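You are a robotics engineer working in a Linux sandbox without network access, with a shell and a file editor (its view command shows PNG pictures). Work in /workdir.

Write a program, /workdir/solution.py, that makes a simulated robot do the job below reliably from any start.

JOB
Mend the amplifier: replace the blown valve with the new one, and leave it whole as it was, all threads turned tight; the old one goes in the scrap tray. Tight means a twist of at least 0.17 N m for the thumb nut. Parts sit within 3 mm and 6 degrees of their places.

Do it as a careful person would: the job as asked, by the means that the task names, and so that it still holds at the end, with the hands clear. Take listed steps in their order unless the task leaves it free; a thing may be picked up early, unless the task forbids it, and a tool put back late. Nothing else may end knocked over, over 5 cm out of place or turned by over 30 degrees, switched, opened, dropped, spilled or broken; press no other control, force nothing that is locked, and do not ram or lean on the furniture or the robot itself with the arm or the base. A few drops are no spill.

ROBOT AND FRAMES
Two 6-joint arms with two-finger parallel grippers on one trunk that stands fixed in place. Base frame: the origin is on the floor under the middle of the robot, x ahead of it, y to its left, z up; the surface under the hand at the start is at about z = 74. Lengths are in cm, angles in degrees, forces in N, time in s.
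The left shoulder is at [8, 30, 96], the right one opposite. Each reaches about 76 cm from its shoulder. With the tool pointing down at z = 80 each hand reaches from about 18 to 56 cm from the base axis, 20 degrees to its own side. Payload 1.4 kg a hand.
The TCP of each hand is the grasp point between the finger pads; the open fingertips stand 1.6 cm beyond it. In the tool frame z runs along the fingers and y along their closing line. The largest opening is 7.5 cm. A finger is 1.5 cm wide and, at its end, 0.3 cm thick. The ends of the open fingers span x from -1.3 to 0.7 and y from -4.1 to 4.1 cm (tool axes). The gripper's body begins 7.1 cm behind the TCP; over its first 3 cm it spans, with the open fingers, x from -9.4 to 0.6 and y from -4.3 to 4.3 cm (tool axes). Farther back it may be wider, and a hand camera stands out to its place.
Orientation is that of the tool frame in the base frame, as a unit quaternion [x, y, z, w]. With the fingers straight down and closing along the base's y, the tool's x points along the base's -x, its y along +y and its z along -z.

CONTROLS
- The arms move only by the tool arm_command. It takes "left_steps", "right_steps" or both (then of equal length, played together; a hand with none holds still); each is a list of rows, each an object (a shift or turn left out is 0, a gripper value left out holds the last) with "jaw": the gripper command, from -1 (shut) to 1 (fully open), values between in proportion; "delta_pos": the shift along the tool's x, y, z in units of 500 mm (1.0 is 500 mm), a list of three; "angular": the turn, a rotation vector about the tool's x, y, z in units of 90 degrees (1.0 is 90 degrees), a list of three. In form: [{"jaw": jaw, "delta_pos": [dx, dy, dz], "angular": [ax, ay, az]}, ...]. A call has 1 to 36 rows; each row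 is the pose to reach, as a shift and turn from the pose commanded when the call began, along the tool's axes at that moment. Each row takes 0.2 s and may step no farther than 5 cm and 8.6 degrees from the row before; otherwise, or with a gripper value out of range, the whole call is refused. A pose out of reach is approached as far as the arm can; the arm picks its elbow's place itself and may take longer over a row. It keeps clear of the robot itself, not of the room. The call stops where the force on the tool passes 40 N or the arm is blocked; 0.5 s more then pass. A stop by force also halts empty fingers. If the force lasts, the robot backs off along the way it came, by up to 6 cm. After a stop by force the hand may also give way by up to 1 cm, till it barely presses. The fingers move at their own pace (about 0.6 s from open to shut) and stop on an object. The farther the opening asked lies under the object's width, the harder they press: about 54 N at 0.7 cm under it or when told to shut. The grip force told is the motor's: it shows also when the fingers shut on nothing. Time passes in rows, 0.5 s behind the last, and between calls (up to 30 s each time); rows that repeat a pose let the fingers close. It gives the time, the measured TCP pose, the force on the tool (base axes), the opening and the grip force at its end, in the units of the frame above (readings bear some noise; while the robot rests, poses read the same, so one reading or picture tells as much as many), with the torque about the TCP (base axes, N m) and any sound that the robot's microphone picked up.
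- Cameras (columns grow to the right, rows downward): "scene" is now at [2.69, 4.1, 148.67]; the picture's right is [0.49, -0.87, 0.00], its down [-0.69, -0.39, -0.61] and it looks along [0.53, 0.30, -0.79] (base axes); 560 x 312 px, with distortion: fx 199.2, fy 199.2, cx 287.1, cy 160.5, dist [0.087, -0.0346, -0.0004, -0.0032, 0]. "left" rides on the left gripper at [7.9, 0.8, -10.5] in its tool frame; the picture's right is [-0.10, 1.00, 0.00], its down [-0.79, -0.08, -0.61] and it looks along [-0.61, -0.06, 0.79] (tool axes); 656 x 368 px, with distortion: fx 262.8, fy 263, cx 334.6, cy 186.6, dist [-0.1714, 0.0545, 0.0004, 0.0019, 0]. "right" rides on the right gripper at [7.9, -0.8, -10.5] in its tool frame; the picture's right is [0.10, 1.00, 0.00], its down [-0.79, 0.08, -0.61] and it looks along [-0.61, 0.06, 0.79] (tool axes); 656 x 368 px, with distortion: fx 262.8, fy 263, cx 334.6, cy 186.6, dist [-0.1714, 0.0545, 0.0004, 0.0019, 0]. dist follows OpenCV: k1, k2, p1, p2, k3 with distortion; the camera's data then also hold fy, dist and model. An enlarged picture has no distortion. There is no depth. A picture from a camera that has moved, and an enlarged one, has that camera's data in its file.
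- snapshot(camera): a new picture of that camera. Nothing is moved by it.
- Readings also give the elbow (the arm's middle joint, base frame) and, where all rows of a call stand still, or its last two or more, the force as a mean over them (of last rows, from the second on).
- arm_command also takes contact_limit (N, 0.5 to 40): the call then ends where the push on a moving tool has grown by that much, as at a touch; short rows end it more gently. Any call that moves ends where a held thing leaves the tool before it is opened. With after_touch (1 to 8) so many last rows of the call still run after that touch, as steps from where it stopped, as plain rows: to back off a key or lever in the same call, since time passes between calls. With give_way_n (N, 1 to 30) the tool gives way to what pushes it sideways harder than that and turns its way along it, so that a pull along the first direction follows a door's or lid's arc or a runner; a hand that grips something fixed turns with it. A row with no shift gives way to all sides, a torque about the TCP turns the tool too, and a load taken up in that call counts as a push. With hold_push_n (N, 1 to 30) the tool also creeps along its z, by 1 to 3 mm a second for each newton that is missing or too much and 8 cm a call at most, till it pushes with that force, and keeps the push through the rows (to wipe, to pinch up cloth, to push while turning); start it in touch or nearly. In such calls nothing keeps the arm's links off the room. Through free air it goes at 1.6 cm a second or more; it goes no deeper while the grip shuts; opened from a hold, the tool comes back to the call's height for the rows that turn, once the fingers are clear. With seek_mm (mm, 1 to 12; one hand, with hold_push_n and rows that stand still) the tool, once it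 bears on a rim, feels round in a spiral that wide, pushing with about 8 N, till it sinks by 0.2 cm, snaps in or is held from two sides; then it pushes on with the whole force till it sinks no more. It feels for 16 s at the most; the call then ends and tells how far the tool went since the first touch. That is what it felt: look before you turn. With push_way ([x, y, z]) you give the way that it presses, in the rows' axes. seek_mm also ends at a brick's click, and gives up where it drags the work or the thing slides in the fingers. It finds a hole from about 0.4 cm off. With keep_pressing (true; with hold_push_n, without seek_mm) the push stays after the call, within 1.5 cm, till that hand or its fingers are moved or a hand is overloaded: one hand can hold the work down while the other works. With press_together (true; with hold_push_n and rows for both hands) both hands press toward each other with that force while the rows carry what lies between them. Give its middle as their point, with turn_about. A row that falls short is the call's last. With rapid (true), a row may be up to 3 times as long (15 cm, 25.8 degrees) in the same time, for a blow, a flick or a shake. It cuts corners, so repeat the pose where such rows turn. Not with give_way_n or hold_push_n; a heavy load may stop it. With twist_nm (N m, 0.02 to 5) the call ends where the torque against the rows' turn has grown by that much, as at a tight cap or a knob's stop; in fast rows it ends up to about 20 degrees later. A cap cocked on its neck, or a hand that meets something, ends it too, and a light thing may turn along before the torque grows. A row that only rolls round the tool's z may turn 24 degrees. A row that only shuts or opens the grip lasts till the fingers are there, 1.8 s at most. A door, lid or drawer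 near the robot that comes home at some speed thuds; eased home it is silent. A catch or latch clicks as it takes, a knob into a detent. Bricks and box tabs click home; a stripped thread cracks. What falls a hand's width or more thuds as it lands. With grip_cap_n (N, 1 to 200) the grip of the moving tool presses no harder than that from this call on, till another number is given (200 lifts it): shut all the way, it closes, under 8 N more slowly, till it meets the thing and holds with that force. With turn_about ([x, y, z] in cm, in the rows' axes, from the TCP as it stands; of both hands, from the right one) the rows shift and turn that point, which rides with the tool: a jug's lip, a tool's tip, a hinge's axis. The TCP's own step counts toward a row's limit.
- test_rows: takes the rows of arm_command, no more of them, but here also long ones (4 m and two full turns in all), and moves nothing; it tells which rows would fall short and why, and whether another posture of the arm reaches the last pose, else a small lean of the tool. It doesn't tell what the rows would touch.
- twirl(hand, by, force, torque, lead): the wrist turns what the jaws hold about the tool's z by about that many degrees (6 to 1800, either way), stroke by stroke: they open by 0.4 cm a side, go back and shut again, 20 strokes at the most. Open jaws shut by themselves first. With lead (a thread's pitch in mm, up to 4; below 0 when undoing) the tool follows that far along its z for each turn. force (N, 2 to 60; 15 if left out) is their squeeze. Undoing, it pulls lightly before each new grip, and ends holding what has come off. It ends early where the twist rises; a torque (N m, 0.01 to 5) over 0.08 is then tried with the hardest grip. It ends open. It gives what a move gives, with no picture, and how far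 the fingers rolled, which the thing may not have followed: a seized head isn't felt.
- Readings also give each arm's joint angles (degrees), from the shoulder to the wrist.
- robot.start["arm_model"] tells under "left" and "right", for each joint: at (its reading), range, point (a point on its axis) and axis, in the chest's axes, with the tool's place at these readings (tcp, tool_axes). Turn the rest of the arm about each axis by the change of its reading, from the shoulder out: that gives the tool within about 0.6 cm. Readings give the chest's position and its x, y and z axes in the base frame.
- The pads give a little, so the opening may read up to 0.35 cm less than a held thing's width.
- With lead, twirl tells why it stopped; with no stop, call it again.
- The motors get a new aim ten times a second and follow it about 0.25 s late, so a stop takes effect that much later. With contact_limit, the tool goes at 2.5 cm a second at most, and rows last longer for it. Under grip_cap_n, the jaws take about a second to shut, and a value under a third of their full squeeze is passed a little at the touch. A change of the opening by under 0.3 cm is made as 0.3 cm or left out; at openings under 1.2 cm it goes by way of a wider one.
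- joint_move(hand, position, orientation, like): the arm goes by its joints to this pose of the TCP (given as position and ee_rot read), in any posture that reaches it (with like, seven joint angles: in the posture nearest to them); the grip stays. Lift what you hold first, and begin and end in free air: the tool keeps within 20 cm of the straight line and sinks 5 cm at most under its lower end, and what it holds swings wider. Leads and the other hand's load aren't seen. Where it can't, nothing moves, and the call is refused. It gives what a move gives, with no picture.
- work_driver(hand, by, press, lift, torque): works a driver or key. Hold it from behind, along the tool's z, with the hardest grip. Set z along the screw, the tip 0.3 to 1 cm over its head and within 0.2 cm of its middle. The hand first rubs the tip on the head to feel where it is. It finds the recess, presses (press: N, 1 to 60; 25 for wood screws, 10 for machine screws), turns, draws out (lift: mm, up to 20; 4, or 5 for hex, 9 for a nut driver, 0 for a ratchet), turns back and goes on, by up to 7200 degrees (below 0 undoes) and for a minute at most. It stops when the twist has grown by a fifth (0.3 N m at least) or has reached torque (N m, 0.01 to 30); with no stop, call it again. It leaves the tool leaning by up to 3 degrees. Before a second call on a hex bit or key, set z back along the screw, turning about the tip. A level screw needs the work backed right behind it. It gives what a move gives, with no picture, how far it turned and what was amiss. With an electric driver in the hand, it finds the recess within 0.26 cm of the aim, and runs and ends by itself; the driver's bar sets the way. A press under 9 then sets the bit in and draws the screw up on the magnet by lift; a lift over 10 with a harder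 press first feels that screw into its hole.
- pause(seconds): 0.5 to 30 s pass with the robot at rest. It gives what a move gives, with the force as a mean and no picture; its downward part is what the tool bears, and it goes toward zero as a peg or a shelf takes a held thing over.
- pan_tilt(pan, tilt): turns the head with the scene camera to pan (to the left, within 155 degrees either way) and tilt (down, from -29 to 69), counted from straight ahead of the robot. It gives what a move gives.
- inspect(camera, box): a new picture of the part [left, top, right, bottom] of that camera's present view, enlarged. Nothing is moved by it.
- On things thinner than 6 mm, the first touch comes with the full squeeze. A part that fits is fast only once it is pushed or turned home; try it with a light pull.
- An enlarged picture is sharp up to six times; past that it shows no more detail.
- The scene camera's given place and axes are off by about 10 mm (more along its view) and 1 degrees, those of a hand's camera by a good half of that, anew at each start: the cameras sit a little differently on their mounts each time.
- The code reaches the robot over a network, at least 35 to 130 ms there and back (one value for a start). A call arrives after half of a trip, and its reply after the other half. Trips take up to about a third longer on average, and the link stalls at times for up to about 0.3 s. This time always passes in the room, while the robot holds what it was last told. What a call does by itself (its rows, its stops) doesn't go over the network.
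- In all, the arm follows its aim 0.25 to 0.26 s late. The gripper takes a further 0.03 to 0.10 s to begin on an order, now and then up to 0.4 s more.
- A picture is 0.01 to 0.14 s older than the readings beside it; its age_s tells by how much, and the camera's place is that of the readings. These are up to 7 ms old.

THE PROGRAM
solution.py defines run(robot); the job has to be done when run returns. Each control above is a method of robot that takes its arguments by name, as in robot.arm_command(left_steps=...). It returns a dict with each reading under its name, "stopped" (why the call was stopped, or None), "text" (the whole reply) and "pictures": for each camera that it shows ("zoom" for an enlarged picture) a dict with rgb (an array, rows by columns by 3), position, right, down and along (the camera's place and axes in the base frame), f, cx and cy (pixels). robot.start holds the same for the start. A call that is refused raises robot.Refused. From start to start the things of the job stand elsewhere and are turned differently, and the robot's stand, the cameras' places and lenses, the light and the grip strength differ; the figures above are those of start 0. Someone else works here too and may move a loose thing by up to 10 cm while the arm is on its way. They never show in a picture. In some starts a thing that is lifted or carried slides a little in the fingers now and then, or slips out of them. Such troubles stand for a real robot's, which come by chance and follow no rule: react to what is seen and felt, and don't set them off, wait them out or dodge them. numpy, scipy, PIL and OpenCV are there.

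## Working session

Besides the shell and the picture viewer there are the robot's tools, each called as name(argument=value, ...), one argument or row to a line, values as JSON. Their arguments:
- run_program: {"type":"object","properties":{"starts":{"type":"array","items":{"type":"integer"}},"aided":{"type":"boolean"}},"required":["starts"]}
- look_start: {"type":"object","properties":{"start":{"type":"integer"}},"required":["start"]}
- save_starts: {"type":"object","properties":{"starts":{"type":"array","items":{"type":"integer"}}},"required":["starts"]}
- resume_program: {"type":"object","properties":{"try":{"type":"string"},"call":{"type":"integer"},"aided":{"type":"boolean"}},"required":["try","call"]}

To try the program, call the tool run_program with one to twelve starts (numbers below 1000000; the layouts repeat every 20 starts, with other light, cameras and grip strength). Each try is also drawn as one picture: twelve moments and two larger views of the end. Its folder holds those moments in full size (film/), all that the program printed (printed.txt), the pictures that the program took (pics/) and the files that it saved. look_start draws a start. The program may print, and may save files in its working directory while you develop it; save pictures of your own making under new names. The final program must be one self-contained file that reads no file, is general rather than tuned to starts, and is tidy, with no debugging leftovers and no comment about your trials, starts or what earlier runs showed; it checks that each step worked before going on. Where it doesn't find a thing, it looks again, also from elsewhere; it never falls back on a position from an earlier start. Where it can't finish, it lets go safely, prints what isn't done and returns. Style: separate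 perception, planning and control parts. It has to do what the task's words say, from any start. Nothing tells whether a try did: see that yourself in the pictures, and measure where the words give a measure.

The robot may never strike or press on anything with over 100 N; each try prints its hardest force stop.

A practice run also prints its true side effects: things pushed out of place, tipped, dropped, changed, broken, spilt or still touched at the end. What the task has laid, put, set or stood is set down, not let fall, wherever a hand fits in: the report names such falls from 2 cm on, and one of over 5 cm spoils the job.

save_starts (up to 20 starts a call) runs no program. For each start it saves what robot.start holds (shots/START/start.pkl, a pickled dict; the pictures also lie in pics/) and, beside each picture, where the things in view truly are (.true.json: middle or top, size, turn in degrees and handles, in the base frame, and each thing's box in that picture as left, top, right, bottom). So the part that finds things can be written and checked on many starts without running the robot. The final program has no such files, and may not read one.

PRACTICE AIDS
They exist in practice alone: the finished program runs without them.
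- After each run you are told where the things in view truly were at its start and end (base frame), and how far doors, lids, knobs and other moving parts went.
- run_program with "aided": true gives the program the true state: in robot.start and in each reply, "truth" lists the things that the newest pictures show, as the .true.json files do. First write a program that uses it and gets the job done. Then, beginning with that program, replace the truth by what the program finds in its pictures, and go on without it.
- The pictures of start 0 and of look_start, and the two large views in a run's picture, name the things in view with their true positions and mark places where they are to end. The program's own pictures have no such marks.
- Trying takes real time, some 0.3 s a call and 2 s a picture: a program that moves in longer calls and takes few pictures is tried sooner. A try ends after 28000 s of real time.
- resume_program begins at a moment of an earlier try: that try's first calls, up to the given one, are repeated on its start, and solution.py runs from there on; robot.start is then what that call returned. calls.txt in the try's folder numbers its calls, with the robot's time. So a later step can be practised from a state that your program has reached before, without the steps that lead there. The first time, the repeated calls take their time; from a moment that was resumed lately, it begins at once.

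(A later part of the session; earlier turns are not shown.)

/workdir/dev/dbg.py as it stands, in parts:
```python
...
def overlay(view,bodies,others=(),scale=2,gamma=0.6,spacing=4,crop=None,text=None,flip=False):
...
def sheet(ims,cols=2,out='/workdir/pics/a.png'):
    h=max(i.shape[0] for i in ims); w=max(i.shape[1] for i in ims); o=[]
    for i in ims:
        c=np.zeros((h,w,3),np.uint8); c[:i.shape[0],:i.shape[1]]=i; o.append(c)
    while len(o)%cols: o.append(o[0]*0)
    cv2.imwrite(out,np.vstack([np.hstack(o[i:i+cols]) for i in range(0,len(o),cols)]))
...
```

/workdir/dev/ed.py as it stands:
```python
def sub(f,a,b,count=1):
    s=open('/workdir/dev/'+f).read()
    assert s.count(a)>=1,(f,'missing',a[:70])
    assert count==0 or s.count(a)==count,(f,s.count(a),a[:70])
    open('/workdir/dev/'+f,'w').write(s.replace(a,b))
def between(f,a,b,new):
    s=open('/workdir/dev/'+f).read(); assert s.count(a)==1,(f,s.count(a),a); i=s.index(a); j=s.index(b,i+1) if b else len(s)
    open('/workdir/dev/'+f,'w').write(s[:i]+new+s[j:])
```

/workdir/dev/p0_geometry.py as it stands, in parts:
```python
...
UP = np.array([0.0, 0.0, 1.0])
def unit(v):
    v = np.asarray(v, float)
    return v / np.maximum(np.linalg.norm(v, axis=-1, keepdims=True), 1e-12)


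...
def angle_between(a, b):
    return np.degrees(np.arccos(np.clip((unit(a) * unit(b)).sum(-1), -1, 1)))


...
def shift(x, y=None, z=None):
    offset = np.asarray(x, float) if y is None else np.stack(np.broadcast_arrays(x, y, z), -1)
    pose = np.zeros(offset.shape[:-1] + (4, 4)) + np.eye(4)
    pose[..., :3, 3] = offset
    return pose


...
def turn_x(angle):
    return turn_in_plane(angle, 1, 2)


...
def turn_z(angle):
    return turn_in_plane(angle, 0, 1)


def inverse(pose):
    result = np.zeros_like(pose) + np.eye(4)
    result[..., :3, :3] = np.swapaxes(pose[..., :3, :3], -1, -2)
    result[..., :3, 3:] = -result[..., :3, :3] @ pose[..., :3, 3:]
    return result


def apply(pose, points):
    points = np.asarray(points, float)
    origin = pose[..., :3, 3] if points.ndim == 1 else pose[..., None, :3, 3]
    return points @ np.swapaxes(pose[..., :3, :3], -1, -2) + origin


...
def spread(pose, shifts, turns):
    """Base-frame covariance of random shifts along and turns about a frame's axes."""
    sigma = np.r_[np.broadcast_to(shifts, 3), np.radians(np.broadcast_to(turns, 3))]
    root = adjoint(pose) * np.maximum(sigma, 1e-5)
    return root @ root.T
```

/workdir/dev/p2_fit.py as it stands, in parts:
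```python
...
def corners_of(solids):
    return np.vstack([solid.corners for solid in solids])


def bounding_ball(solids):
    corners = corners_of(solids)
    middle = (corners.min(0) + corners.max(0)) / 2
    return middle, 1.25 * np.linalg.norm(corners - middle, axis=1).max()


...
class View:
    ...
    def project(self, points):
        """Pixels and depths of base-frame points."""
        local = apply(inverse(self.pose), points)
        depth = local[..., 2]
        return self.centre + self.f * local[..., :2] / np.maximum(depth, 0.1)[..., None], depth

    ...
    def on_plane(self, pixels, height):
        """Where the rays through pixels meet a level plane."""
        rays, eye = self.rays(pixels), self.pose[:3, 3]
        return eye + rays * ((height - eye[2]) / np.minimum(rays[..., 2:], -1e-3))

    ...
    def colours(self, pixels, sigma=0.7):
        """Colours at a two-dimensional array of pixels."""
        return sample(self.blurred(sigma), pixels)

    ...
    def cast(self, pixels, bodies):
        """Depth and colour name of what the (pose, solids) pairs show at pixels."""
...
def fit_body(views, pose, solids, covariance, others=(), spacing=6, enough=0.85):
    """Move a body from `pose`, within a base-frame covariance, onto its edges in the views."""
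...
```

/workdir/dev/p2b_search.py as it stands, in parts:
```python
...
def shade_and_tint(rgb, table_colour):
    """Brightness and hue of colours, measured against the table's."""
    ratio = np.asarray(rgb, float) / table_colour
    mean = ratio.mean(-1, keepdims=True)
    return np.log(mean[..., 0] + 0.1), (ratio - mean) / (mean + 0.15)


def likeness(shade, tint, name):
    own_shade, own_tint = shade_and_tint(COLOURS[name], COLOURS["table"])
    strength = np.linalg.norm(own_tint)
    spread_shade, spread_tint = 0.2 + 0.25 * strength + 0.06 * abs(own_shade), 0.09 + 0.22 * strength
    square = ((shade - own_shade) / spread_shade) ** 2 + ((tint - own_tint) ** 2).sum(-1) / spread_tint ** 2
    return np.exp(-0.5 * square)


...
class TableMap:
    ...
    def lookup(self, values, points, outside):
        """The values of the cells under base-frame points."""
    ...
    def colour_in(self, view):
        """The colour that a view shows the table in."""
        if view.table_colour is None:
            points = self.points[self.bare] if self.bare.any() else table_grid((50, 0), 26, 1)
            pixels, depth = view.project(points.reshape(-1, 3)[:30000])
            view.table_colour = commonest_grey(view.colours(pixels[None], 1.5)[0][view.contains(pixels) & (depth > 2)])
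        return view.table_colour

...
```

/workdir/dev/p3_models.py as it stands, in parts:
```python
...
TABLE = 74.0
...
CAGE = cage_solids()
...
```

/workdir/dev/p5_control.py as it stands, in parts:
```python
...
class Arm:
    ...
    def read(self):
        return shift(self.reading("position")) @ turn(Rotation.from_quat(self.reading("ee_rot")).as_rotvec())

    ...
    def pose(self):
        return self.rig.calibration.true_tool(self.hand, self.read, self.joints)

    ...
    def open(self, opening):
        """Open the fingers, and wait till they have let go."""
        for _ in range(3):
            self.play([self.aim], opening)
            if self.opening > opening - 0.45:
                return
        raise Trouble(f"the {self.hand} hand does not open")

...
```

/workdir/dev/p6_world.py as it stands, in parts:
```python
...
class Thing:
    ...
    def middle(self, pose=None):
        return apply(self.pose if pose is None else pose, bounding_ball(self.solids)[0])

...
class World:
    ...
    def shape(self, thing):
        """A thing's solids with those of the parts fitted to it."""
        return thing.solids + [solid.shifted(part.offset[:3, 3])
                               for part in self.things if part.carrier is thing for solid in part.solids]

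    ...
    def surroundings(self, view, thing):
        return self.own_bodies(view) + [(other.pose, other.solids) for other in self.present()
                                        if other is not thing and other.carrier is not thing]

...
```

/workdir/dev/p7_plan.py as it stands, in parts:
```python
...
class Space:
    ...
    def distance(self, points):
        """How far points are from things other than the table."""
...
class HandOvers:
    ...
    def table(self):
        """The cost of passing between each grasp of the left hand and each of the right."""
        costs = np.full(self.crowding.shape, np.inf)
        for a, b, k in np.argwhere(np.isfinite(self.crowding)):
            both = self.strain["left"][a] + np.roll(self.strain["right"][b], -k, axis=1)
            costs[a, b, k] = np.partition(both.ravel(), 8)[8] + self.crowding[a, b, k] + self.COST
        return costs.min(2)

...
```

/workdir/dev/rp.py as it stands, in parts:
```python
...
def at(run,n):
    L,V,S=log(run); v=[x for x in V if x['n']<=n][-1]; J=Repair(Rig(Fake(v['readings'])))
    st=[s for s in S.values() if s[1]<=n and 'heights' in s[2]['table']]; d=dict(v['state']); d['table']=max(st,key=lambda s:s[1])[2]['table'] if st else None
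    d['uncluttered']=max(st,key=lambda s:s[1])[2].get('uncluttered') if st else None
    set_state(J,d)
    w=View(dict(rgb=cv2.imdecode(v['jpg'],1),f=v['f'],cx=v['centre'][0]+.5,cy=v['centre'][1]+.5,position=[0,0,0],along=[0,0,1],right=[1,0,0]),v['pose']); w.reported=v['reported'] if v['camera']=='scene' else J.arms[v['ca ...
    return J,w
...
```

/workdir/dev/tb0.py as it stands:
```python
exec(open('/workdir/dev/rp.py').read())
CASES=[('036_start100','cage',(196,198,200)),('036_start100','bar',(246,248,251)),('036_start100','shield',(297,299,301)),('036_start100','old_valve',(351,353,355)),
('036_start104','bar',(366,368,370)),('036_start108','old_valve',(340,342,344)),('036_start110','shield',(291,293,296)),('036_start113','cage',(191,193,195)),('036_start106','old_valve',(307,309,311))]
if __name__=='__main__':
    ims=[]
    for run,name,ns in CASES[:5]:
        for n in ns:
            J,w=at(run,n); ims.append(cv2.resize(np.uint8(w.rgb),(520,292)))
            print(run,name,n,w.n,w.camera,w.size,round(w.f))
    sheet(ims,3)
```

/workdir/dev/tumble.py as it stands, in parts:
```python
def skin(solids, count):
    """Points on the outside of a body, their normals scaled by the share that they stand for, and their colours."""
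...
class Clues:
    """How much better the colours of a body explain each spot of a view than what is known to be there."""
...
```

```bash
cd /workdir/dev; cat > tb3.py <<'E'
exec(open('/workdir/dev/tb0.py').read().split("if __name__")[0]); exec(open('/workdir/dev/tumble.py').read())
ims=[]
for run,name,ns in [CASES[0],CASES[7]]:
    row=[]
    for n in ns:
        J,w=at(run,n); W=J.world; thing=getattr(W,name)
        c=Clues(w,W.table,thing.solids,W.surroundings(w,thing))
        g=c.gains[[2,1,0]] if len(c.gains)==3 else c.gains
        ims.append(cv2.resize(np.uint8(w.rgb[...,::-1]),(520,292)))
        row.append(cv2.resize(np.uint8(np.clip(128+127*np.dstack(list(g)),0,255)),(520,292)))
    ims+=row
print(np.unique(skin(CAGE,160)[2],return_counts=True))
sheet(ims,3)
E
OMP_NUM_THREADS=1 python3 tb3.py; cat slips.py | head -30
```

```text
(array(['black', 'brown', 'slate'], dtype='<U5'), array([99, 10, 51]))
import pickle,glob,sys,numpy as np
from scipy.spatial.transform import Rotation as R
np.set_printoptions(precision=2,suppress=True,linewidth=200)
NAMES=('thumb nut','guard cage','keeper bar','valve shield','blown valve','new valve')
for run in sys.argv[1:]:
  for f in sorted(glob.glob('/workdir/runs/%s*/log.pkl'%run)):
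    L=pickle.load(open(f,'rb'))[0]; out=[]; held=0
    for h in ('left','right'):
      last=None
      for i,(n,k,r) in enumerate(L):
        if n!='arm_command' or not r.get('truth'): continue
        p=np.array(r[h+'_position']); Q=R.from_quat(r[h+'_ee_rot']).as_matrix()
        if r[h+'_gripper_force']<8 or r[h+'_width']<1:
            if last and 'left the tool' in str(r['stopped']) and h in r['stopped']: out.append('%d LEFT %s'%(i+1,last[0]))
            last=None; continue
        ts=[t for t in r['truth'] if t['name'] in NAMES and 'centre' in t and np.linalg.norm(p-t['centre'])<8 and abs(r[h+'_width']-{'thumb nut':2.35,'guard cage':4.75,'keeper bar':1.7,'valve shield':4,'blown valve':2.9,'new valve':2.9}[t['name']])<0.35]
        if not ts: continue
        t=min(ts,key=lambda t:np.linalg.norm(p-t['centre'])); rel=Q.T@(t['centre']-p)
        if last and last[0]==t['name']:
            held+=r['time_s']-last[2]
            if np.linalg.norm(rel-last[1])>0.55: out.append('%d %s %s'%(i+1,t['name'].split()[1],np.round(rel-last[1],1)))
        last=(t['name'],rel,r['time_s'])
    print(f.split('/')[-2],'held %.0f'%held,'; '.join(out)[:330])
```

View /workdir/pics/a.png

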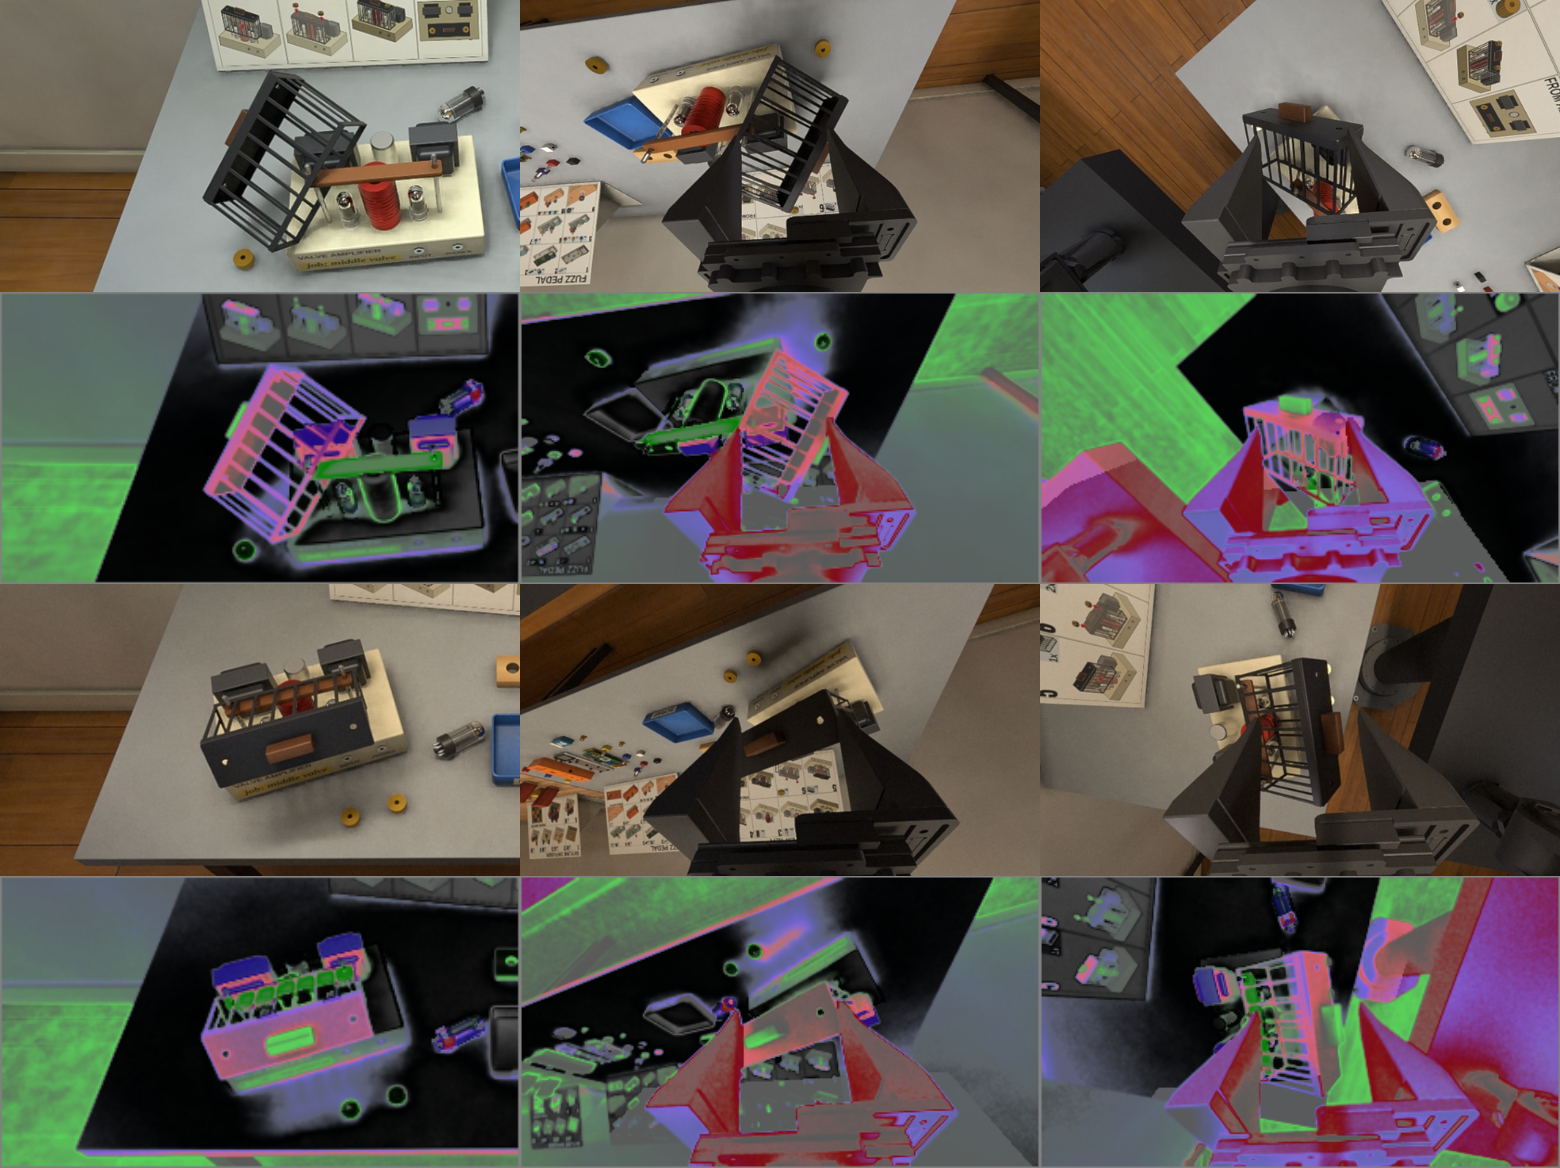

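```bash
cd /workdir/dev; cat > tumble.py <<'E'
def skin(solids, count):
    """Points on the outside of a body, their normals scaled by the share that they stand for, and their colours."""
    random, found = np.random.default_rng(0), []
    hulls = [(ConvexHull(solid.corners), solid) for solid in solids if np.ptp(solid.corners, axis=0).min() > 0.1]
    total = sum(hull.area for hull, _ in hulls)
    for hull, solid in hulls:
        triangles, number = hull.points[hull.simplices], int(np.ceil(count * hull.area / total))
        areas = np.linalg.norm(np.cross(triangles[:, 1] - triangles[:, 0], triangles[:, 2] - triangles[:, 0]), axis=1)
        chosen = np.searchsorted(np.cumsum(areas) / areas.sum(), (np.arange(number) + 0.5) / number)
        points = np.einsum("nk,nkc->nc", random.dirichlet((1, 1, 1), number), triangles[chosen])
        normals = hull.equations[chosen, :3]
        bare = np.min([other.distance(points + 0.15 * normals) for other in solids], axis=0) > 0
        found.append((points[bare], normals[bare] * hull.area / total / number, [solid.colour] * bare.sum()))
    return [np.concatenate(column) for column in zip(*found)]


class Clues:
    """How much better the colours of a body explain each spot of a view than what is known to be there."""

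    STEP = 2

    def __init__(self, view, table, solids, others):
        self.view, (self.points, self.normals, names) = view, skin(solids, 160)
        pixels = np.dstack(np.meshgrid(*(np.arange(0, size, self.STEP) for size in view.size)))
        depth, known = (values.reshape(pixels.shape[:2]) for values in view.cast(pixels.reshape(-1, 2), others))
        shade, tint = shade_and_tint(view.colours(pixels, 1.2), table.colour_in(view))
        alike = {name: likeness(shade, tint, name) for name in {*names, *known.ravel()}}
        usual = sum(ndimage.maximum_filter(known == name, 3) * alike[name] for name in alike).clip(0.3, 1)
        kinds, self.kind = np.unique(names, return_inverse=True)
        self.exact = self.gains = np.pad([alike[name] - usual for name in kinds], ((0, 0), (1, 1), (1, 1)))
        self.depth = np.pad(depth, 1)

    def widen(self, point, reach):
        """Let a spot count as good if there is a good one within so many cm at the depth of a point."""
        width = 1 + 2 * round(reach * self.view.f / self.STEP / np.linalg.norm(point - self.view.pose[:3, 3]))
        self.gains = ndimage.uniform_filter(ndimage.maximum_filter(self.exact, (1, width, width)), (1, width, width))

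    def score(self, poses):
        points = apply(poses, self.points)
        pixels, depth = self.view.project(points)
        column, row = np.clip(np.rint(pixels / self.STEP).astype(int) + 1, 0, np.array(self.depth.shape[::-1]) - 1).T
        facing = np.maximum(unit(apply(inverse(poses), self.view.pose[:3, 3])) @ self.normals.T, 0)
        seen = (depth < self.depth[row.T, column.T] + 0.5) & (depth > 2)
        gains = np.where(points[..., 2] < TABLE - 0.5, -1, seen * self.gains[self.kind, row.T, column.T])
        return (facing * gains).sum(1) / facing.sum(1)


def jitter(random, count, shifts, turns):
    """Random poses: shifts within these bounds, and turns of about so many radians."""
    poses = shift(random.uniform(-1, 1, (count, 3)) * shifts)
    poses[:, :3, :3] = Rotation.from_rotvec(turns * random.standard_normal((count, 3))).as_matrix()
    return poses


def search_freely(clues, solids, centre, radius, count):
    """The likeliest poses, at any attitude, for a body that lies within `radius` of the point over `centre`."""
    random, (middle, extent) = np.random.default_rng(0), bounding_ball(solids)
    centre = np.r_[centre[:2], TABLE + 9]
    poses = shift(centre) @ jitter(random, 5000, (radius, radius, 8), 9) @ shift(-middle)
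    for size in (4, 2.5, 1.5, 0.8, 0.3):
        for clue in clues:
            clue.widen(centre, size / 3)
        scores = sum(clue.score(poses) for clue in clues)
        for _ in range(16):
            scale = size * random.uniform(0.2, 1, (len(poses), 1))
            trials = poses @ shift(middle) @ jitter(random, len(poses), scale, scale / extent) @ shift(-middle)
            trial_scores = sum(clue.score(trials) for clue in clues)
            better = trial_scores > scores
            poses[better], scores[better] = trials[better], trial_scores[better]
            best = np.argsort(-scores)[:max(400, int(0.92 * len(poses)))]
            poses, scores = poses[best], scores[best]
    found, corners = [], apply(poses, corners_of(solids))
    for index in range(len(poses)):
        if len(found) < count and all(cdist(corners[index], corners[other]).min(1).max() > 1.2 for other in found):
            found.append(index)
    return list(zip(scores[found], poses[found]))
E
OMP_NUM_THREADS=1 python3 tb2.py | cut -c1-160
```

```text
036_start100 cage true [46.4, 24.7, 88.1] 79 t 1.3 2.5
   0.216 [44.15 27.46 84.2 ] tilt 109 | 0.45  108 [44.2  26.71 84.15] 109 | 0.42  102 [44.5  27.59 84.22] 118 | 0.30   70 [44.28 26.95 84.05] 114 
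   0.184 [44.98 25.33 85.07] tilt  74 | 0.36   98 [44.99 24.63 84.98]  75 | 0.45  120 [45.21 24.59 84.76]  84 | 0.48  111 [45.19 25.95 85.37]  74 
   0.170 [45.49 25.15 88.46] tilt  81 | 0.94  370 [45.79 25.06 87.99]  80 | 0.88  302 [45.9  25.23 88.01]  80 | 0.82  234 [45.58 25.13 88.02]  79 
   0.166 [44.58 26.48 82.83] tilt 108 | 0.45   98 [44.49 26.61 82.82] 102 | 0.48  111 [45.   27.52 82.77] 115 | 0.30   64 [44.61 26.59 82.67] 113 
   0.165 [44.8  25.27 83.28] tilt  86 | 0.37   92 [45.04 24.24 83.  ]  90 | 0.43  109 [45.14 24.8  83.48]  91 | 0.52   71 [44.08 24.42 83.14]  88 
036_start100 bar true [48.4, 16.1, 84.3] 10 t 1.1 2.4
   1.026 [25.38 25.49 80.75] tilt  47 | 0.00    0 [25.38 25.49 80.75]  47 | 0.48   19 [25.54 25.54 80.68]  48 | 0.60   29 [25.45 25.46 80.71]  48 
   0.989 [30.32 20.97 79.72] tilt  56 | 0.37   14 [30.84 20.91 79.96]  52 | 0.50   24 [29.6  21.23 80.12]  54 | 0.95   39 [29.94 21.81 80.06]  55 
   0.960 [31.84 22.48 80.15] tilt  82 | 0.36   15 [32.12 22.48 80.3 ]  78 | 0.91   41 [32.29 22.71 80.04]  84 | 0.66   34 [31.43 22.42 80.42]  87 
   0.948 [29.85 20.34 80.29] tilt 126 | 0.18    4 [29.61 20.52 80.26] 123 | 0.42   22 [29.58 20.6  80.48] 126 | 0.93   39 [29.46 20.23 80.53] 126 
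   0.932 [26.22 23.45 82.67] tilt 131 | 0.55    3 [25.69 23.68 82.58] 127 | 0.48   21 [26.32 23.4  82.59] 132 | 0.65   32 [26.23 23.29 82.64] 132 
036_start100 shield true [46.4, 19.8, 88.8] 23 t 1.0 2.3
   0.964 [46.3  20.07 88.31] tilt  26 | 0.95   63 [46.18 20.33 88.39]  24 | 0.90   62 [46.19 20.26 88.62]  24 | 0.97   69 [45.75 19.96 88.58]  22 
   0.946 [46.03 20.29 88.72] tilt 154 | 0.91   50 [45.97 20.24 88.67] 156 | 0.92   52 [46.11 20.28 88.76] 155 | 0.94   56 [45.74 20.1  88.63] 157 
   0.937 [45.96 20.09 88.48] tilt  28 | 0.95   63 [46.08 20.28 88.52]  24 | 0.90   63 [46.12 20.27 88.66]  24 | 0.95   68 [45.74 20.03 88.61]  23 
   0.910 [46.19 19.89 88.05] tilt 153 | 0.92   50 [46.26 20.36 88.27] 156 | 0.88   49 [46.26 20.21 88.58] 155 | 0.88   48 [45.89 19.95 88.18] 152 
   0.907 [46.15 19.55 87.83] tilt  25 | 0.95   63 [46.27 20.37 88.25]  24 | 0.87   59 [46.15 20.27 88.52]  22 | 0.95   68 [45.76 19.87 88.57]  23 
036_start100 old_valve true [37.9, 14.1, 77.6] 34 t 1.0 1.7
   1.098 [38.05 27.6  77.  ] tilt  56 | 0.38   16 [37.87 27.92 76.97]  56 | 0.68   13 [37.8  27.48 76.69]  56 | 0.48   16 [38.84 27.96 77.12]  57 
   1.096 [38.67 28.02 76.27] tilt  65 | 0.47   18 [38.3  28.25 76.19]  64 | 0.59   14 [38.44 27.71 75.85]  64 | 0.41   13 [38.87 28.15 76.24]  63 
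   1.089 [38.06 28.29 76.01] tilt  51 | 0.45   18 [37.86 27.94 75.81]  52 | 0.70   12 [37.81 28.53 76.03]  54 | 0.43   15 [39.27 28.55 76.05]  53 
   1.069 [34.31 24.97 77.96] tilt  34 | 0.38   19 [33.76 25.59 77.94]  31 | 0.50   21 [34.29 25.2  78.03]  36 | 0.39   12 [34.72 24.99 77.9 ]  36 
   1.048 [34.34 25.11 77.48] tilt  28 | 0.28   13 [34.43 24.86 77.44]  26 | 0.45   19 [34.47 25.26 77.65]  28 | 0.78   21 [33.26 25.36 77.69]  33 
036_start104 bar true [31.7, -19.0, 79.4] 12 t 1.0 2.4
   1.052 [ 31.74 -18.81  78.39] tilt  72 | 0.54   32 [ 31.51 -18.61  78.19]  72 | 0.60   35 [ 31.21 -19.02  78.14]  74 | 0.92   33 [ 31.36 -18.71  78.42]  72 
   0.965 [ 30.97 -18.1   81.93] tilt  93 | 0.74   54 [ 31.12 -17.87  82.23] 108 | 0.77   63 [ 30.82 -18.26  82.21] 102 | 0.62   33 [ 31.02 -18.08  81.87]  99 
   0.933 [ 31.46 -18.42  80.44] tilt  32 | 0.84   72 [ 31.84 -18.11  80.33]  26 | 0.82   70 [ 31.63 -18.35  80.02]  29 | 0.84   41 [ 31.73 -18.39  80.51]  37 
   0.917 [ 30.99 -18.26  81.93] tilt 131 | 0.76   57 [ 31.22 -18.31  82.2 ] 147 | 0.80   66 [ 30.88 -17.91  81.95] 139 | 0.62   25 [ 31.68 -18.38  81.85] 129 
   0.906 [ 31.17 -18.63  80.92] tilt  97 | 0.81   59 [ 30.24 -18.69  80.59]  98 | 0.59   47 [ 31.22 -17.98  80.91] 102 | 0.17    8 [ 31.43 -18.53  81.  ]  95 
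036_start108 old_valve true [48.0, 27.1, 81.8] 109 t 1.3 1.8
   0.863 [50.67 27.74 79.91] tilt  43 | 0.80   10 [50.85 27.71 80.06]  44 | 0.60    8 [51.16 27.84 80.  ]  43 | 0.87   11 [50.66 27.41 79.9 ]  43 
   0.757 [50.6  27.36 80.04] tilt  36 | 0.80    9 [50.67 26.9  79.94]  34 | 0.92   12 [50.54 27.19 79.9 ]  32 | 0.63    8 [50.54 27.25 80.01]  36 
   0.704 [49.56 27.15 81.18] tilt  33 | 0.65    9 [49.65 26.93 81.14]  35 | 0.61   15 [49.7  27.49 81.2 ]  29 | 0.90   17 [49.5  26.77 80.91]  33 
   0.687 [48.42 27.62 82.07] tilt 103 | 0.95   44 [48.32 27.5  81.9 ] 107 | 0.96   38 [48.43 27.73 81.78] 106 | 0.87   36 [48.22 27.94 81.75] 102 
   0.661 [50.63 26.18 80.99] tilt  53 | 0.64   10 [50.93 25.8  81.05]  50 | 0.86   24 [50.2  26.83 80.95]  49 | 0.77    6 [50.59 26.24 80.91]  53 
036_start110 shield true [36.0, -38.2, 78.8] 30 t 1.0 2.4
   1.559 [ 35.64 -38.19  78.69] tilt 160 | 0.91   47 [ 35.36 -38.48  78.62] 155 | 0.99   55 [ 35.53 -38.05  78.47] 150 | 1.00   42 [ 36.68 -38.19  78.11] 164 
   1.554 [ 35.35 -38.29  78.18] tilt  21 | 0.99   63 [ 35.9  -38.61  78.52]  30 | 0.99   69 [ 35.57 -37.98  78.36]  30 | 1.00   52 [ 36.72 -38.33  77.62]  17 
   1.546 [ 35.76 -38.11  77.79] tilt  13 | 0.99   63 [ 36.07 -38.8   78.17]  30 | 0.99   69 [ 35.58 -37.95  78.3 ]  30 | 0.98   51 [ 36.5  -37.8   77.35]  11 
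   1.515 [ 35.43 -38.36  78.08] tilt 157 | 0.99   52 [ 35.94 -38.66  78.43] 150 | 0.99   56 [ 35.55 -38.01  78.38] 150 | 0.99   45 [ 35.39 -38.53  78.43] 151 
   1.499 [ 35.4  -38.73  77.22] tilt 158 | 0.90   47 [ 35.84 -39.03  77.63] 154 | 0.93   51 [ 35.47 -37.98  77.71] 154 | 1.00   43 [ 36.65 -38.51  77.07] 163 
036_start113 cage true [37.4, 23.5, 90.1] 59 t 1.2 2.6
   0.356 [38.22 22.48 79.46] tilt 149 | 0.53  135 [40.2  22.32 80.28] 148 | 0.39   94 [40.22 22.3  80.29] 144 | 0.32   83 [38.38 22.76 79.9 ] 154 
   0.344 [36.72 21.67 84.64] tilt  97 | 0.20   67 [37.61 21.32 85.13]  93 | 0.20   39 [36.6  21.26 84.81]  95 | 0.35   75 [37.67 21.02 84.67] 101 
   0.341 [36.23 23.11 82.45] tilt  94 | 0.11   32 [35.91 23.98 82.64]  90 | 0.12   22 [36.07 22.03 82.63]  95 | 0.34   69 [37.11 23.25 82.4 ]  92 
   0.272 [38.17 22.39 80.27] tilt 153 | 0.51  137 [39.5  22.73 81.22] 146 | 0.40   98 [39.72 22.75 80.81] 146 | 0.29   73 [38.08 23.08 80.79] 148 
   0.262 [36.57 22.07 84.87] tilt  90 | 0.22   77 [37.96 21.55 85.55]  91 | 0.21   44 [36.65 21.55 85.17]  86 | 0.26   65 [36.93 22.38 84.91]  92 
036_start106 old_valve true [48.4, 1.4, 75.6] 92 t 1.1 1.7
   1.150 [49.27  1.36 76.68] tilt  54 | 0.62   24 [49.58  0.92 76.87]  56 | 0.62   16 [49.57  0.88 77.  ]  59 | 0.89    5 [49.28  1.38 76.65]  53 
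   1.058 [49.52  0.71 76.1 ] tilt  53 | 0.60   23 [49.97  0.92 76.3 ]  57 | 0.64   13 [49.72  0.75 76.23]  51 | 0.89    5 [49.61  0.57 76.2 ]  52 
   1.036 [37.49  8.8  76.66] tilt  39 | 0.59   17 [37.79  8.81 76.78]  40 | 0.49   13 [38.09  8.69 76.89]  40 | 0.24    3 [37.69  9.18 76.51]  40 
   1.023 [37.47 12.11 77.46] tilt  58 | 0.52   17 [37.98 12.26 77.67]  56 | 0.44   12 [38.23 12.27 77.97]  57 | 0.47   12 [38.69 11.94 77.76]  59 
   1.011 [36.84 12.15 77.95] tilt  80 | 0.34   17 [36.84 12.06 77.92]  79 | 0.41   17 [37.18 12.8  78.67]  83 | 0.35   17 [35.9  12.92 77.62]  80 
```

```bash
cd /workdir/dev; python3 - <<'E'
from ed import *
f='tumble.py'
sub(f,'''    def __init__(self, view, table, solids, others):''','''    def __init__(self, view, table, solids, others, bare):''')
sub(f,'''        self.exact = self.gains = np.pad([alike[name] - usual for name in kinds], ((0, 0), (1, 1), (1, 1)))
''','''        familiar = np.isfinite(depth) | table.lookup(bare, view.on_plane(pixels, TABLE), False)
        gains = [np.where(familiar, alike[name] - usual, np.minimum(alike[name] - usual, 0.1)) for name in kinds]
        self.exact = self.gains = np.pad(gains, ((0, 0), (1, 1), (1, 1)))
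''')
sub(f,"return (facing * gains).sum(1) / facing.sum(1)","return (facing * gains).sum(1)")
between(f,"def search_freely","ZZZ" ,"") if False else None
s=open(f).read(); s=s[:s.index("def search_freely")]+'''def best_of_each_kind(poses, scores, grain):
    """Indices of poses by falling score, without those that a better one is like."""
    order = np.argsort(-scores)
    kinds = np.rint(np.hstack([poses[:, :3, 3], 4 * poses[:, :3, 2], 4 * np.abs(poses[:, :3, 0])]) / grain)
    return order[np.sort(np.unique(kinds[order], axis=0, return_index=True)[1])]


def search_freely(clues, solids, centre, radius, count):
    """The likeliest poses, at any attitude, for a body that lies within `radius` of the point over `centre`."""
    random, (middle, extent) = np.random.default_rng(0), bounding_ball(solids)
    centre = np.r_[centre[:2], TABLE + 10]
    poses = shift(centre) @ jitter(random, 6000, (radius, radius, 9), 9)
    def score(poses):
        scores = np.array([clue.score(poses @ shift(-middle)) for clue in clues])
        return scores.mean(0) + scores.min(0)
    for size in (4, 2.5, 1.5, 0.8, 0.3):
        for clue in clues:
            clue.widen(centre, size / WID)
        scores = score(poses)
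        for _ in range(16):
            scale = size * random.uniform(0.2, 1, (len(poses), 1))
            trials = poses @ jitter(random, len(poses), scale, scale / extent)
            trial_scores = score(trials)
            better = trial_scores > scores
            poses[better], scores[better] = trials[better], trial_scores[better]
            best = np.argsort(-scores)[:max(600, int(0.93 * len(poses)))]
            poses, scores = poses[best], scores[best]
    poses = poses @ shift(-middle)
    found, corners = [], apply(poses, corners_of(solids))
    for index in range(len(poses)):
        if len(found) < count and all(cdist(corners[index], corners[other]).min(1).max() > 1.2 for other in found):
            found.append(index)
    return list(zip(scores[found], poses[found]))
WID=float(os.environ.get('WID',3))
'''
open(f,'w').write(s)
E
cat > tb2.py <<'E'
exec(open('/workdir/dev/tb0.py').read().split("if __name__")[0]); exec(open('/workdir/dev/tumble.py').read())
NAMES={'cage':'guard cage','bar':'keeper bar','shield':'valve shield','old_valve':'blown valve'}
sel=[int(a) for a in sys.argv[1:]] or range(len(CASES))
for run,name,ns in [CASES[i] for i in sel]:
    t0=time.time(); clues=[]; views=[]; others=[]
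    for n in ns:
        J,w=at(run,n); W=J.world; thing=getattr(W,name); thing.known=False
        o=W.surroundings(w,thing); others.append(o); views.append((J,w))
        clues.append(Clues(w,W.table,thing.solids,o,W.uncluttered&(W.table.inland>0)))
    t1=time.time()
    found=search_freely(clues,thing.solids,thing.middle(),22,20); t2=time.time()
    tr=[t for t in w.truth if t['name']==NAMES[name]][0]
    ok=[(i,round(s,2)) for i,(s,p) in enumerate(found) if np.linalg.norm(thing.middle(p)-tr['centre'])<1.6 and min(abs(angle_between(p[:3,2],UP)-tr['tilt']),abs(180-angle_between(p[:3,2],UP)-tr['tilt']))<15]
    print(run,name,'t %.1f %.1f'%(t1-t0,t2-t1),'top %.2f'%found[0][0],len(found),'right:',ok[:3])
E
(WID=3 OMP_NUM_THREADS=1 python3 tb2.py > o3.txt & WID=6 OMP_NUM_THREADS=1 python3 tb2.py > o6.txt; wait); cat o3.txt o6.txt
```

```text
036_start100 cage t 1.3 3.4 top 0.05 20 right: [(0, np.float64(0.05)), (1, np.float64(0.02)), (11, np.float64(-0.01))]
036_start100 bar t 1.1 3.3 top 0.14 20 right: [(0, np.float64(0.14)), (1, np.float64(0.14)), (5, np.float64(0.13))]
036_start100 shield t 1.1 3.3 top 0.12 20 right: [(0, np.float64(0.12)), (1, np.float64(0.11)), (2, np.float64(0.11))]
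036_start100 old_valve t 1.1 2.4 top 0.12 20 right: []
036_start104 bar t 1.0 3.2 top 0.14 20 right: []
036_start108 old_valve t 1.3 2.4 top 0.06 20 right: [(0, np.float64(0.06)), (1, np.float64(0.05)), (2, np.float64(0.05))]
036_start110 shield t 1.0 3.2 top 0.19 20 right: [(1, np.float64(0.18)), (3, np.float64(0.18)), (10, np.float64(0.17))]
036_start113 cage t 1.2 3.5 top 0.03 20 right: []
036_start106 old_valve t 1.2 2.5 top 0.11 20 right: []
036_start100 cage t 1.3 3.7 top 0.03 20 right: [(3, np.float64(0.01)), (14, np.float64(-0.01))]
036_start100 bar t 1.2 3.4 top 0.14 20 right: [(1, np.float64(0.13)), (3, np.float64(0.13)), (5, np.float64(0.12))]
036_start100 shield t 1.1 3.3 top 0.12 20 right: [(0, np.float64(0.12)), (1, np.float64(0.11)), (2, np.float64(0.11))]
036_start100 old_valve t 1.0 2.5 top 0.10 20 right: []
036_start104 bar t 1.0 3.2 top 0.11 20 right: [(1, np.float64(0.09))]
036_start108 old_valve t 1.3 2.4 top 0.07 20 right: [(0, np.float64(0.07)), (1, np.float64(0.06)), (4, np.float64(0.05))]
036_start110 shield t 1.0 3.4 top 0.18 20 right: [(0, np.float64(0.18)), (2, np.float64(0.17)), (11, np.float64(0.16))]
036_start113 cage t 1.1 3.5 top 0.03 20 right: []
036_start106 old_valve t 1.1 2.5 top 0.09 20 right: []
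```

```bash
cd /workdir/dev; cat > tb4.py <<'E'
exec(open('/workdir/dev/tb0.py').read().split("if __name__")[0]); exec(open('/workdir/dev/tumble.py').read())
run,name,ns=CASES[7]; clues=[]; views=[]
for n in ns:
    J,w=at(run,n); W=J.world; thing=getattr(W,name); thing.known=False
    o=W.surroundings(w,thing); views.append((J,w,o)); clues.append(Clues(w,W.table,thing.solids,o,W.uncluttered&(W.table.inland>0)))
mid=bounding_ball(CAGE)[0]; c=np.array([37.4,23.5,90.1])
best=None
for yaw in (-71,109):
  for sgn in (1,-1):
    p=shift(c)@turn_z(yaw)@turn_x(sgn*59)@shift(-mid)
    J,w,o=views[0]
    f=fit_body([w],p,CAGE,spread(shift(c),0.8,8),o,spacing=5); print(yaw,sgn,f.support,f.amount)
    if best is None or f.amount>best.amount: best=f
p=best.pose; print(thing.middle(p))
for size in (4,2.5,1.5,.8,.3):
    for cl in clues: cl.widen(c,size/3)
    print(size,[cl.score(p[None]).round(3) for cl in clues])
found=search_freely(clues,thing.solids,thing.middle(),22,5)
for s,q in found: print(round(s,3),thing.middle(q),[cl.score(q[None]).round(3) for cl in clues])
ims=[]
for q in (p,found[0][1]):
    for J,w,o in views: ims.append(cv2.resize(overlay(w,[(q,CAGE)],o,scale=1),(520,292)))
sheet(ims,3)
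E
OMP_NUM_THREADS=1 python3 tb4.py
```

```text
-71 1 0.9065061922204777 259.84999999999997
-71 -1 0.39241207421766816 141.7
109 1 0.3860139860139858 137.99999999999994
109 -1 0.9135436639358542 262.04999999999984
[38.57 23.15 90.04]
4 [array([0.11]), array([0.03]), array([0.11])]
2.5 [array([0.09]), array([0.01]), array([0.08])]
1.5 [array([0.06]), array([-0.01]), array([0.04])]
0.8 [array([0.04]), array([-0.01]), array([0.02])]
0.3 [array([0.01]), array([-0.03]), array([-0.03])]
0.027 [36.41 20.79 80.38] [array([0.01]), array([0.01]), array([0.03])]
0.02 [37.44 19.58 79.  ] [array([0.01]), array([0.01]), array([0.03])]
0.016 [36.59 24.09 79.25] [array([-0.]), array([0.]), array([0.05])]
0.011 [37.54 19.47 80.52] [array([0.]), array([0.01]), array([0.02])]
0.01 [37.77 27.31 79.42] [array([0.]), array([0.]), array([0.02])]
```

View /workdir/pics/a.png

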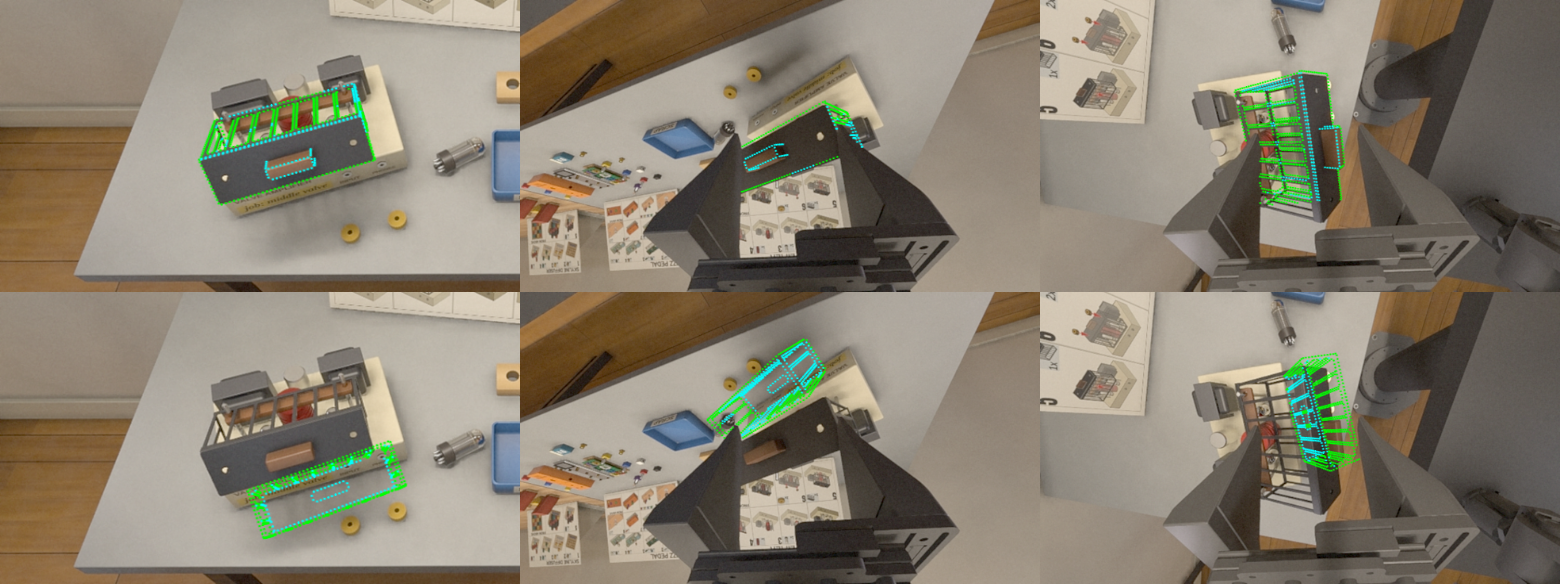

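```bash
cd /workdir/dev; python3 - <<'E'
from ed import *
f='tumble.py'
sub(f,'''        alike = {name: likeness(shade, tint, name) for name in {*names, *known.ravel()}}
''','''        alike = {name: np.maximum(likeness(shade, tint, name), likeness(shade + 0.4, tint, name))
                 for name in {*names, *known.ravel()}}
''')
sub(f,"for size in (4, 2.5, 1.5, 0.8, 0.3):","for size, reach in eval(os.environ['SCH']):")
sub(f,"size / WID)","reach)")
sub(f,"jitter(random, 6000, (radius, radius, 9), 9)","jitter(random, 8000, (radius, radius, 9), 9)")
E
(SCH='(4,1.2),(2.5,.8),(1.5,.5),(.8,.3),(.4,.3)' OMP_NUM_THREADS=1 python3 tb2.py > o3.txt & SCH='(4,.8),(2.5,.5),(1.5,.4),(.8,.2),(.4,.15)' OMP_NUM_THREADS=1 python3 tb2.py > o6.txt; wait); cat o3.txt o6.txt | sed 's/np.float64//g'
```

```text
036_start100 cage t 1.4 4.5 top 0.13 20 right: [(2, (0.13)), (3, (0.12)), (9, (0.12))]
036_start100 bar t 1.2 4.4 top 0.26 20 right: [(1, (0.24)), (2, (0.24)), (3, (0.23))]
036_start100 shield t 1.2 4.3 top 0.21 20 right: [(0, (0.21)), (1, (0.2)), (2, (0.19))]
036_start100 old_valve t 1.2 3.5 top 0.18 20 right: []
036_start104 bar t 1.2 4.5 top 0.21 20 right: [(1, (0.21)), (4, (0.19)), (6, (0.18))]
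036_start108 old_valve t 1.5 3.2 top 0.12 20 right: [(1, (0.12)), (3, (0.12)), (5, (0.11))]
036_start110 shield t 1.2 4.4 top 0.24 20 right: [(1, (0.24)), (5, (0.23)), (6, (0.23))]
036_start113 cage t 1.1 4.5 top 0.07 20 right: [(9, (0.06)), (15, (0.06))]
036_start106 old_valve t 1.1 3.1 top 0.12 20 right: []
036_start100 cage t 1.6 4.8 top 0.12 20 right: []
036_start100 bar t 1.2 4.4 top 0.24 20 right: [(0, (0.24)), (1, (0.24)), (2, (0.23))]
036_start100 shield t 1.3 4.5 top 0.21 20 right: [(0, (0.21)), (1, (0.2)), (2, (0.19))]
036_start100 old_valve t 1.1 3.3 top 0.17 20 right: []
036_start104 bar t 1.2 4.7 top 0.12 20 right: [(2, (0.1))]
036_start108 old_valve t 1.4 3.3 top 0.12 20 right: [(0, (0.12)), (2, (0.12)), (3, (0.11))]
036_start110 shield t 1.2 4.5 top 0.23 20 right: [(0, (0.23)), (5, (0.22)), (13, (0.21))]
036_start113 cage t 1.1 4.6 top 0.07 20 right: [(3, (0.07)), (14, (0.06))]
036_start106 old_valve t 1.3 3.3 top 0.09 20 right: [(0, (0.09)), (10, (0.08))]
```

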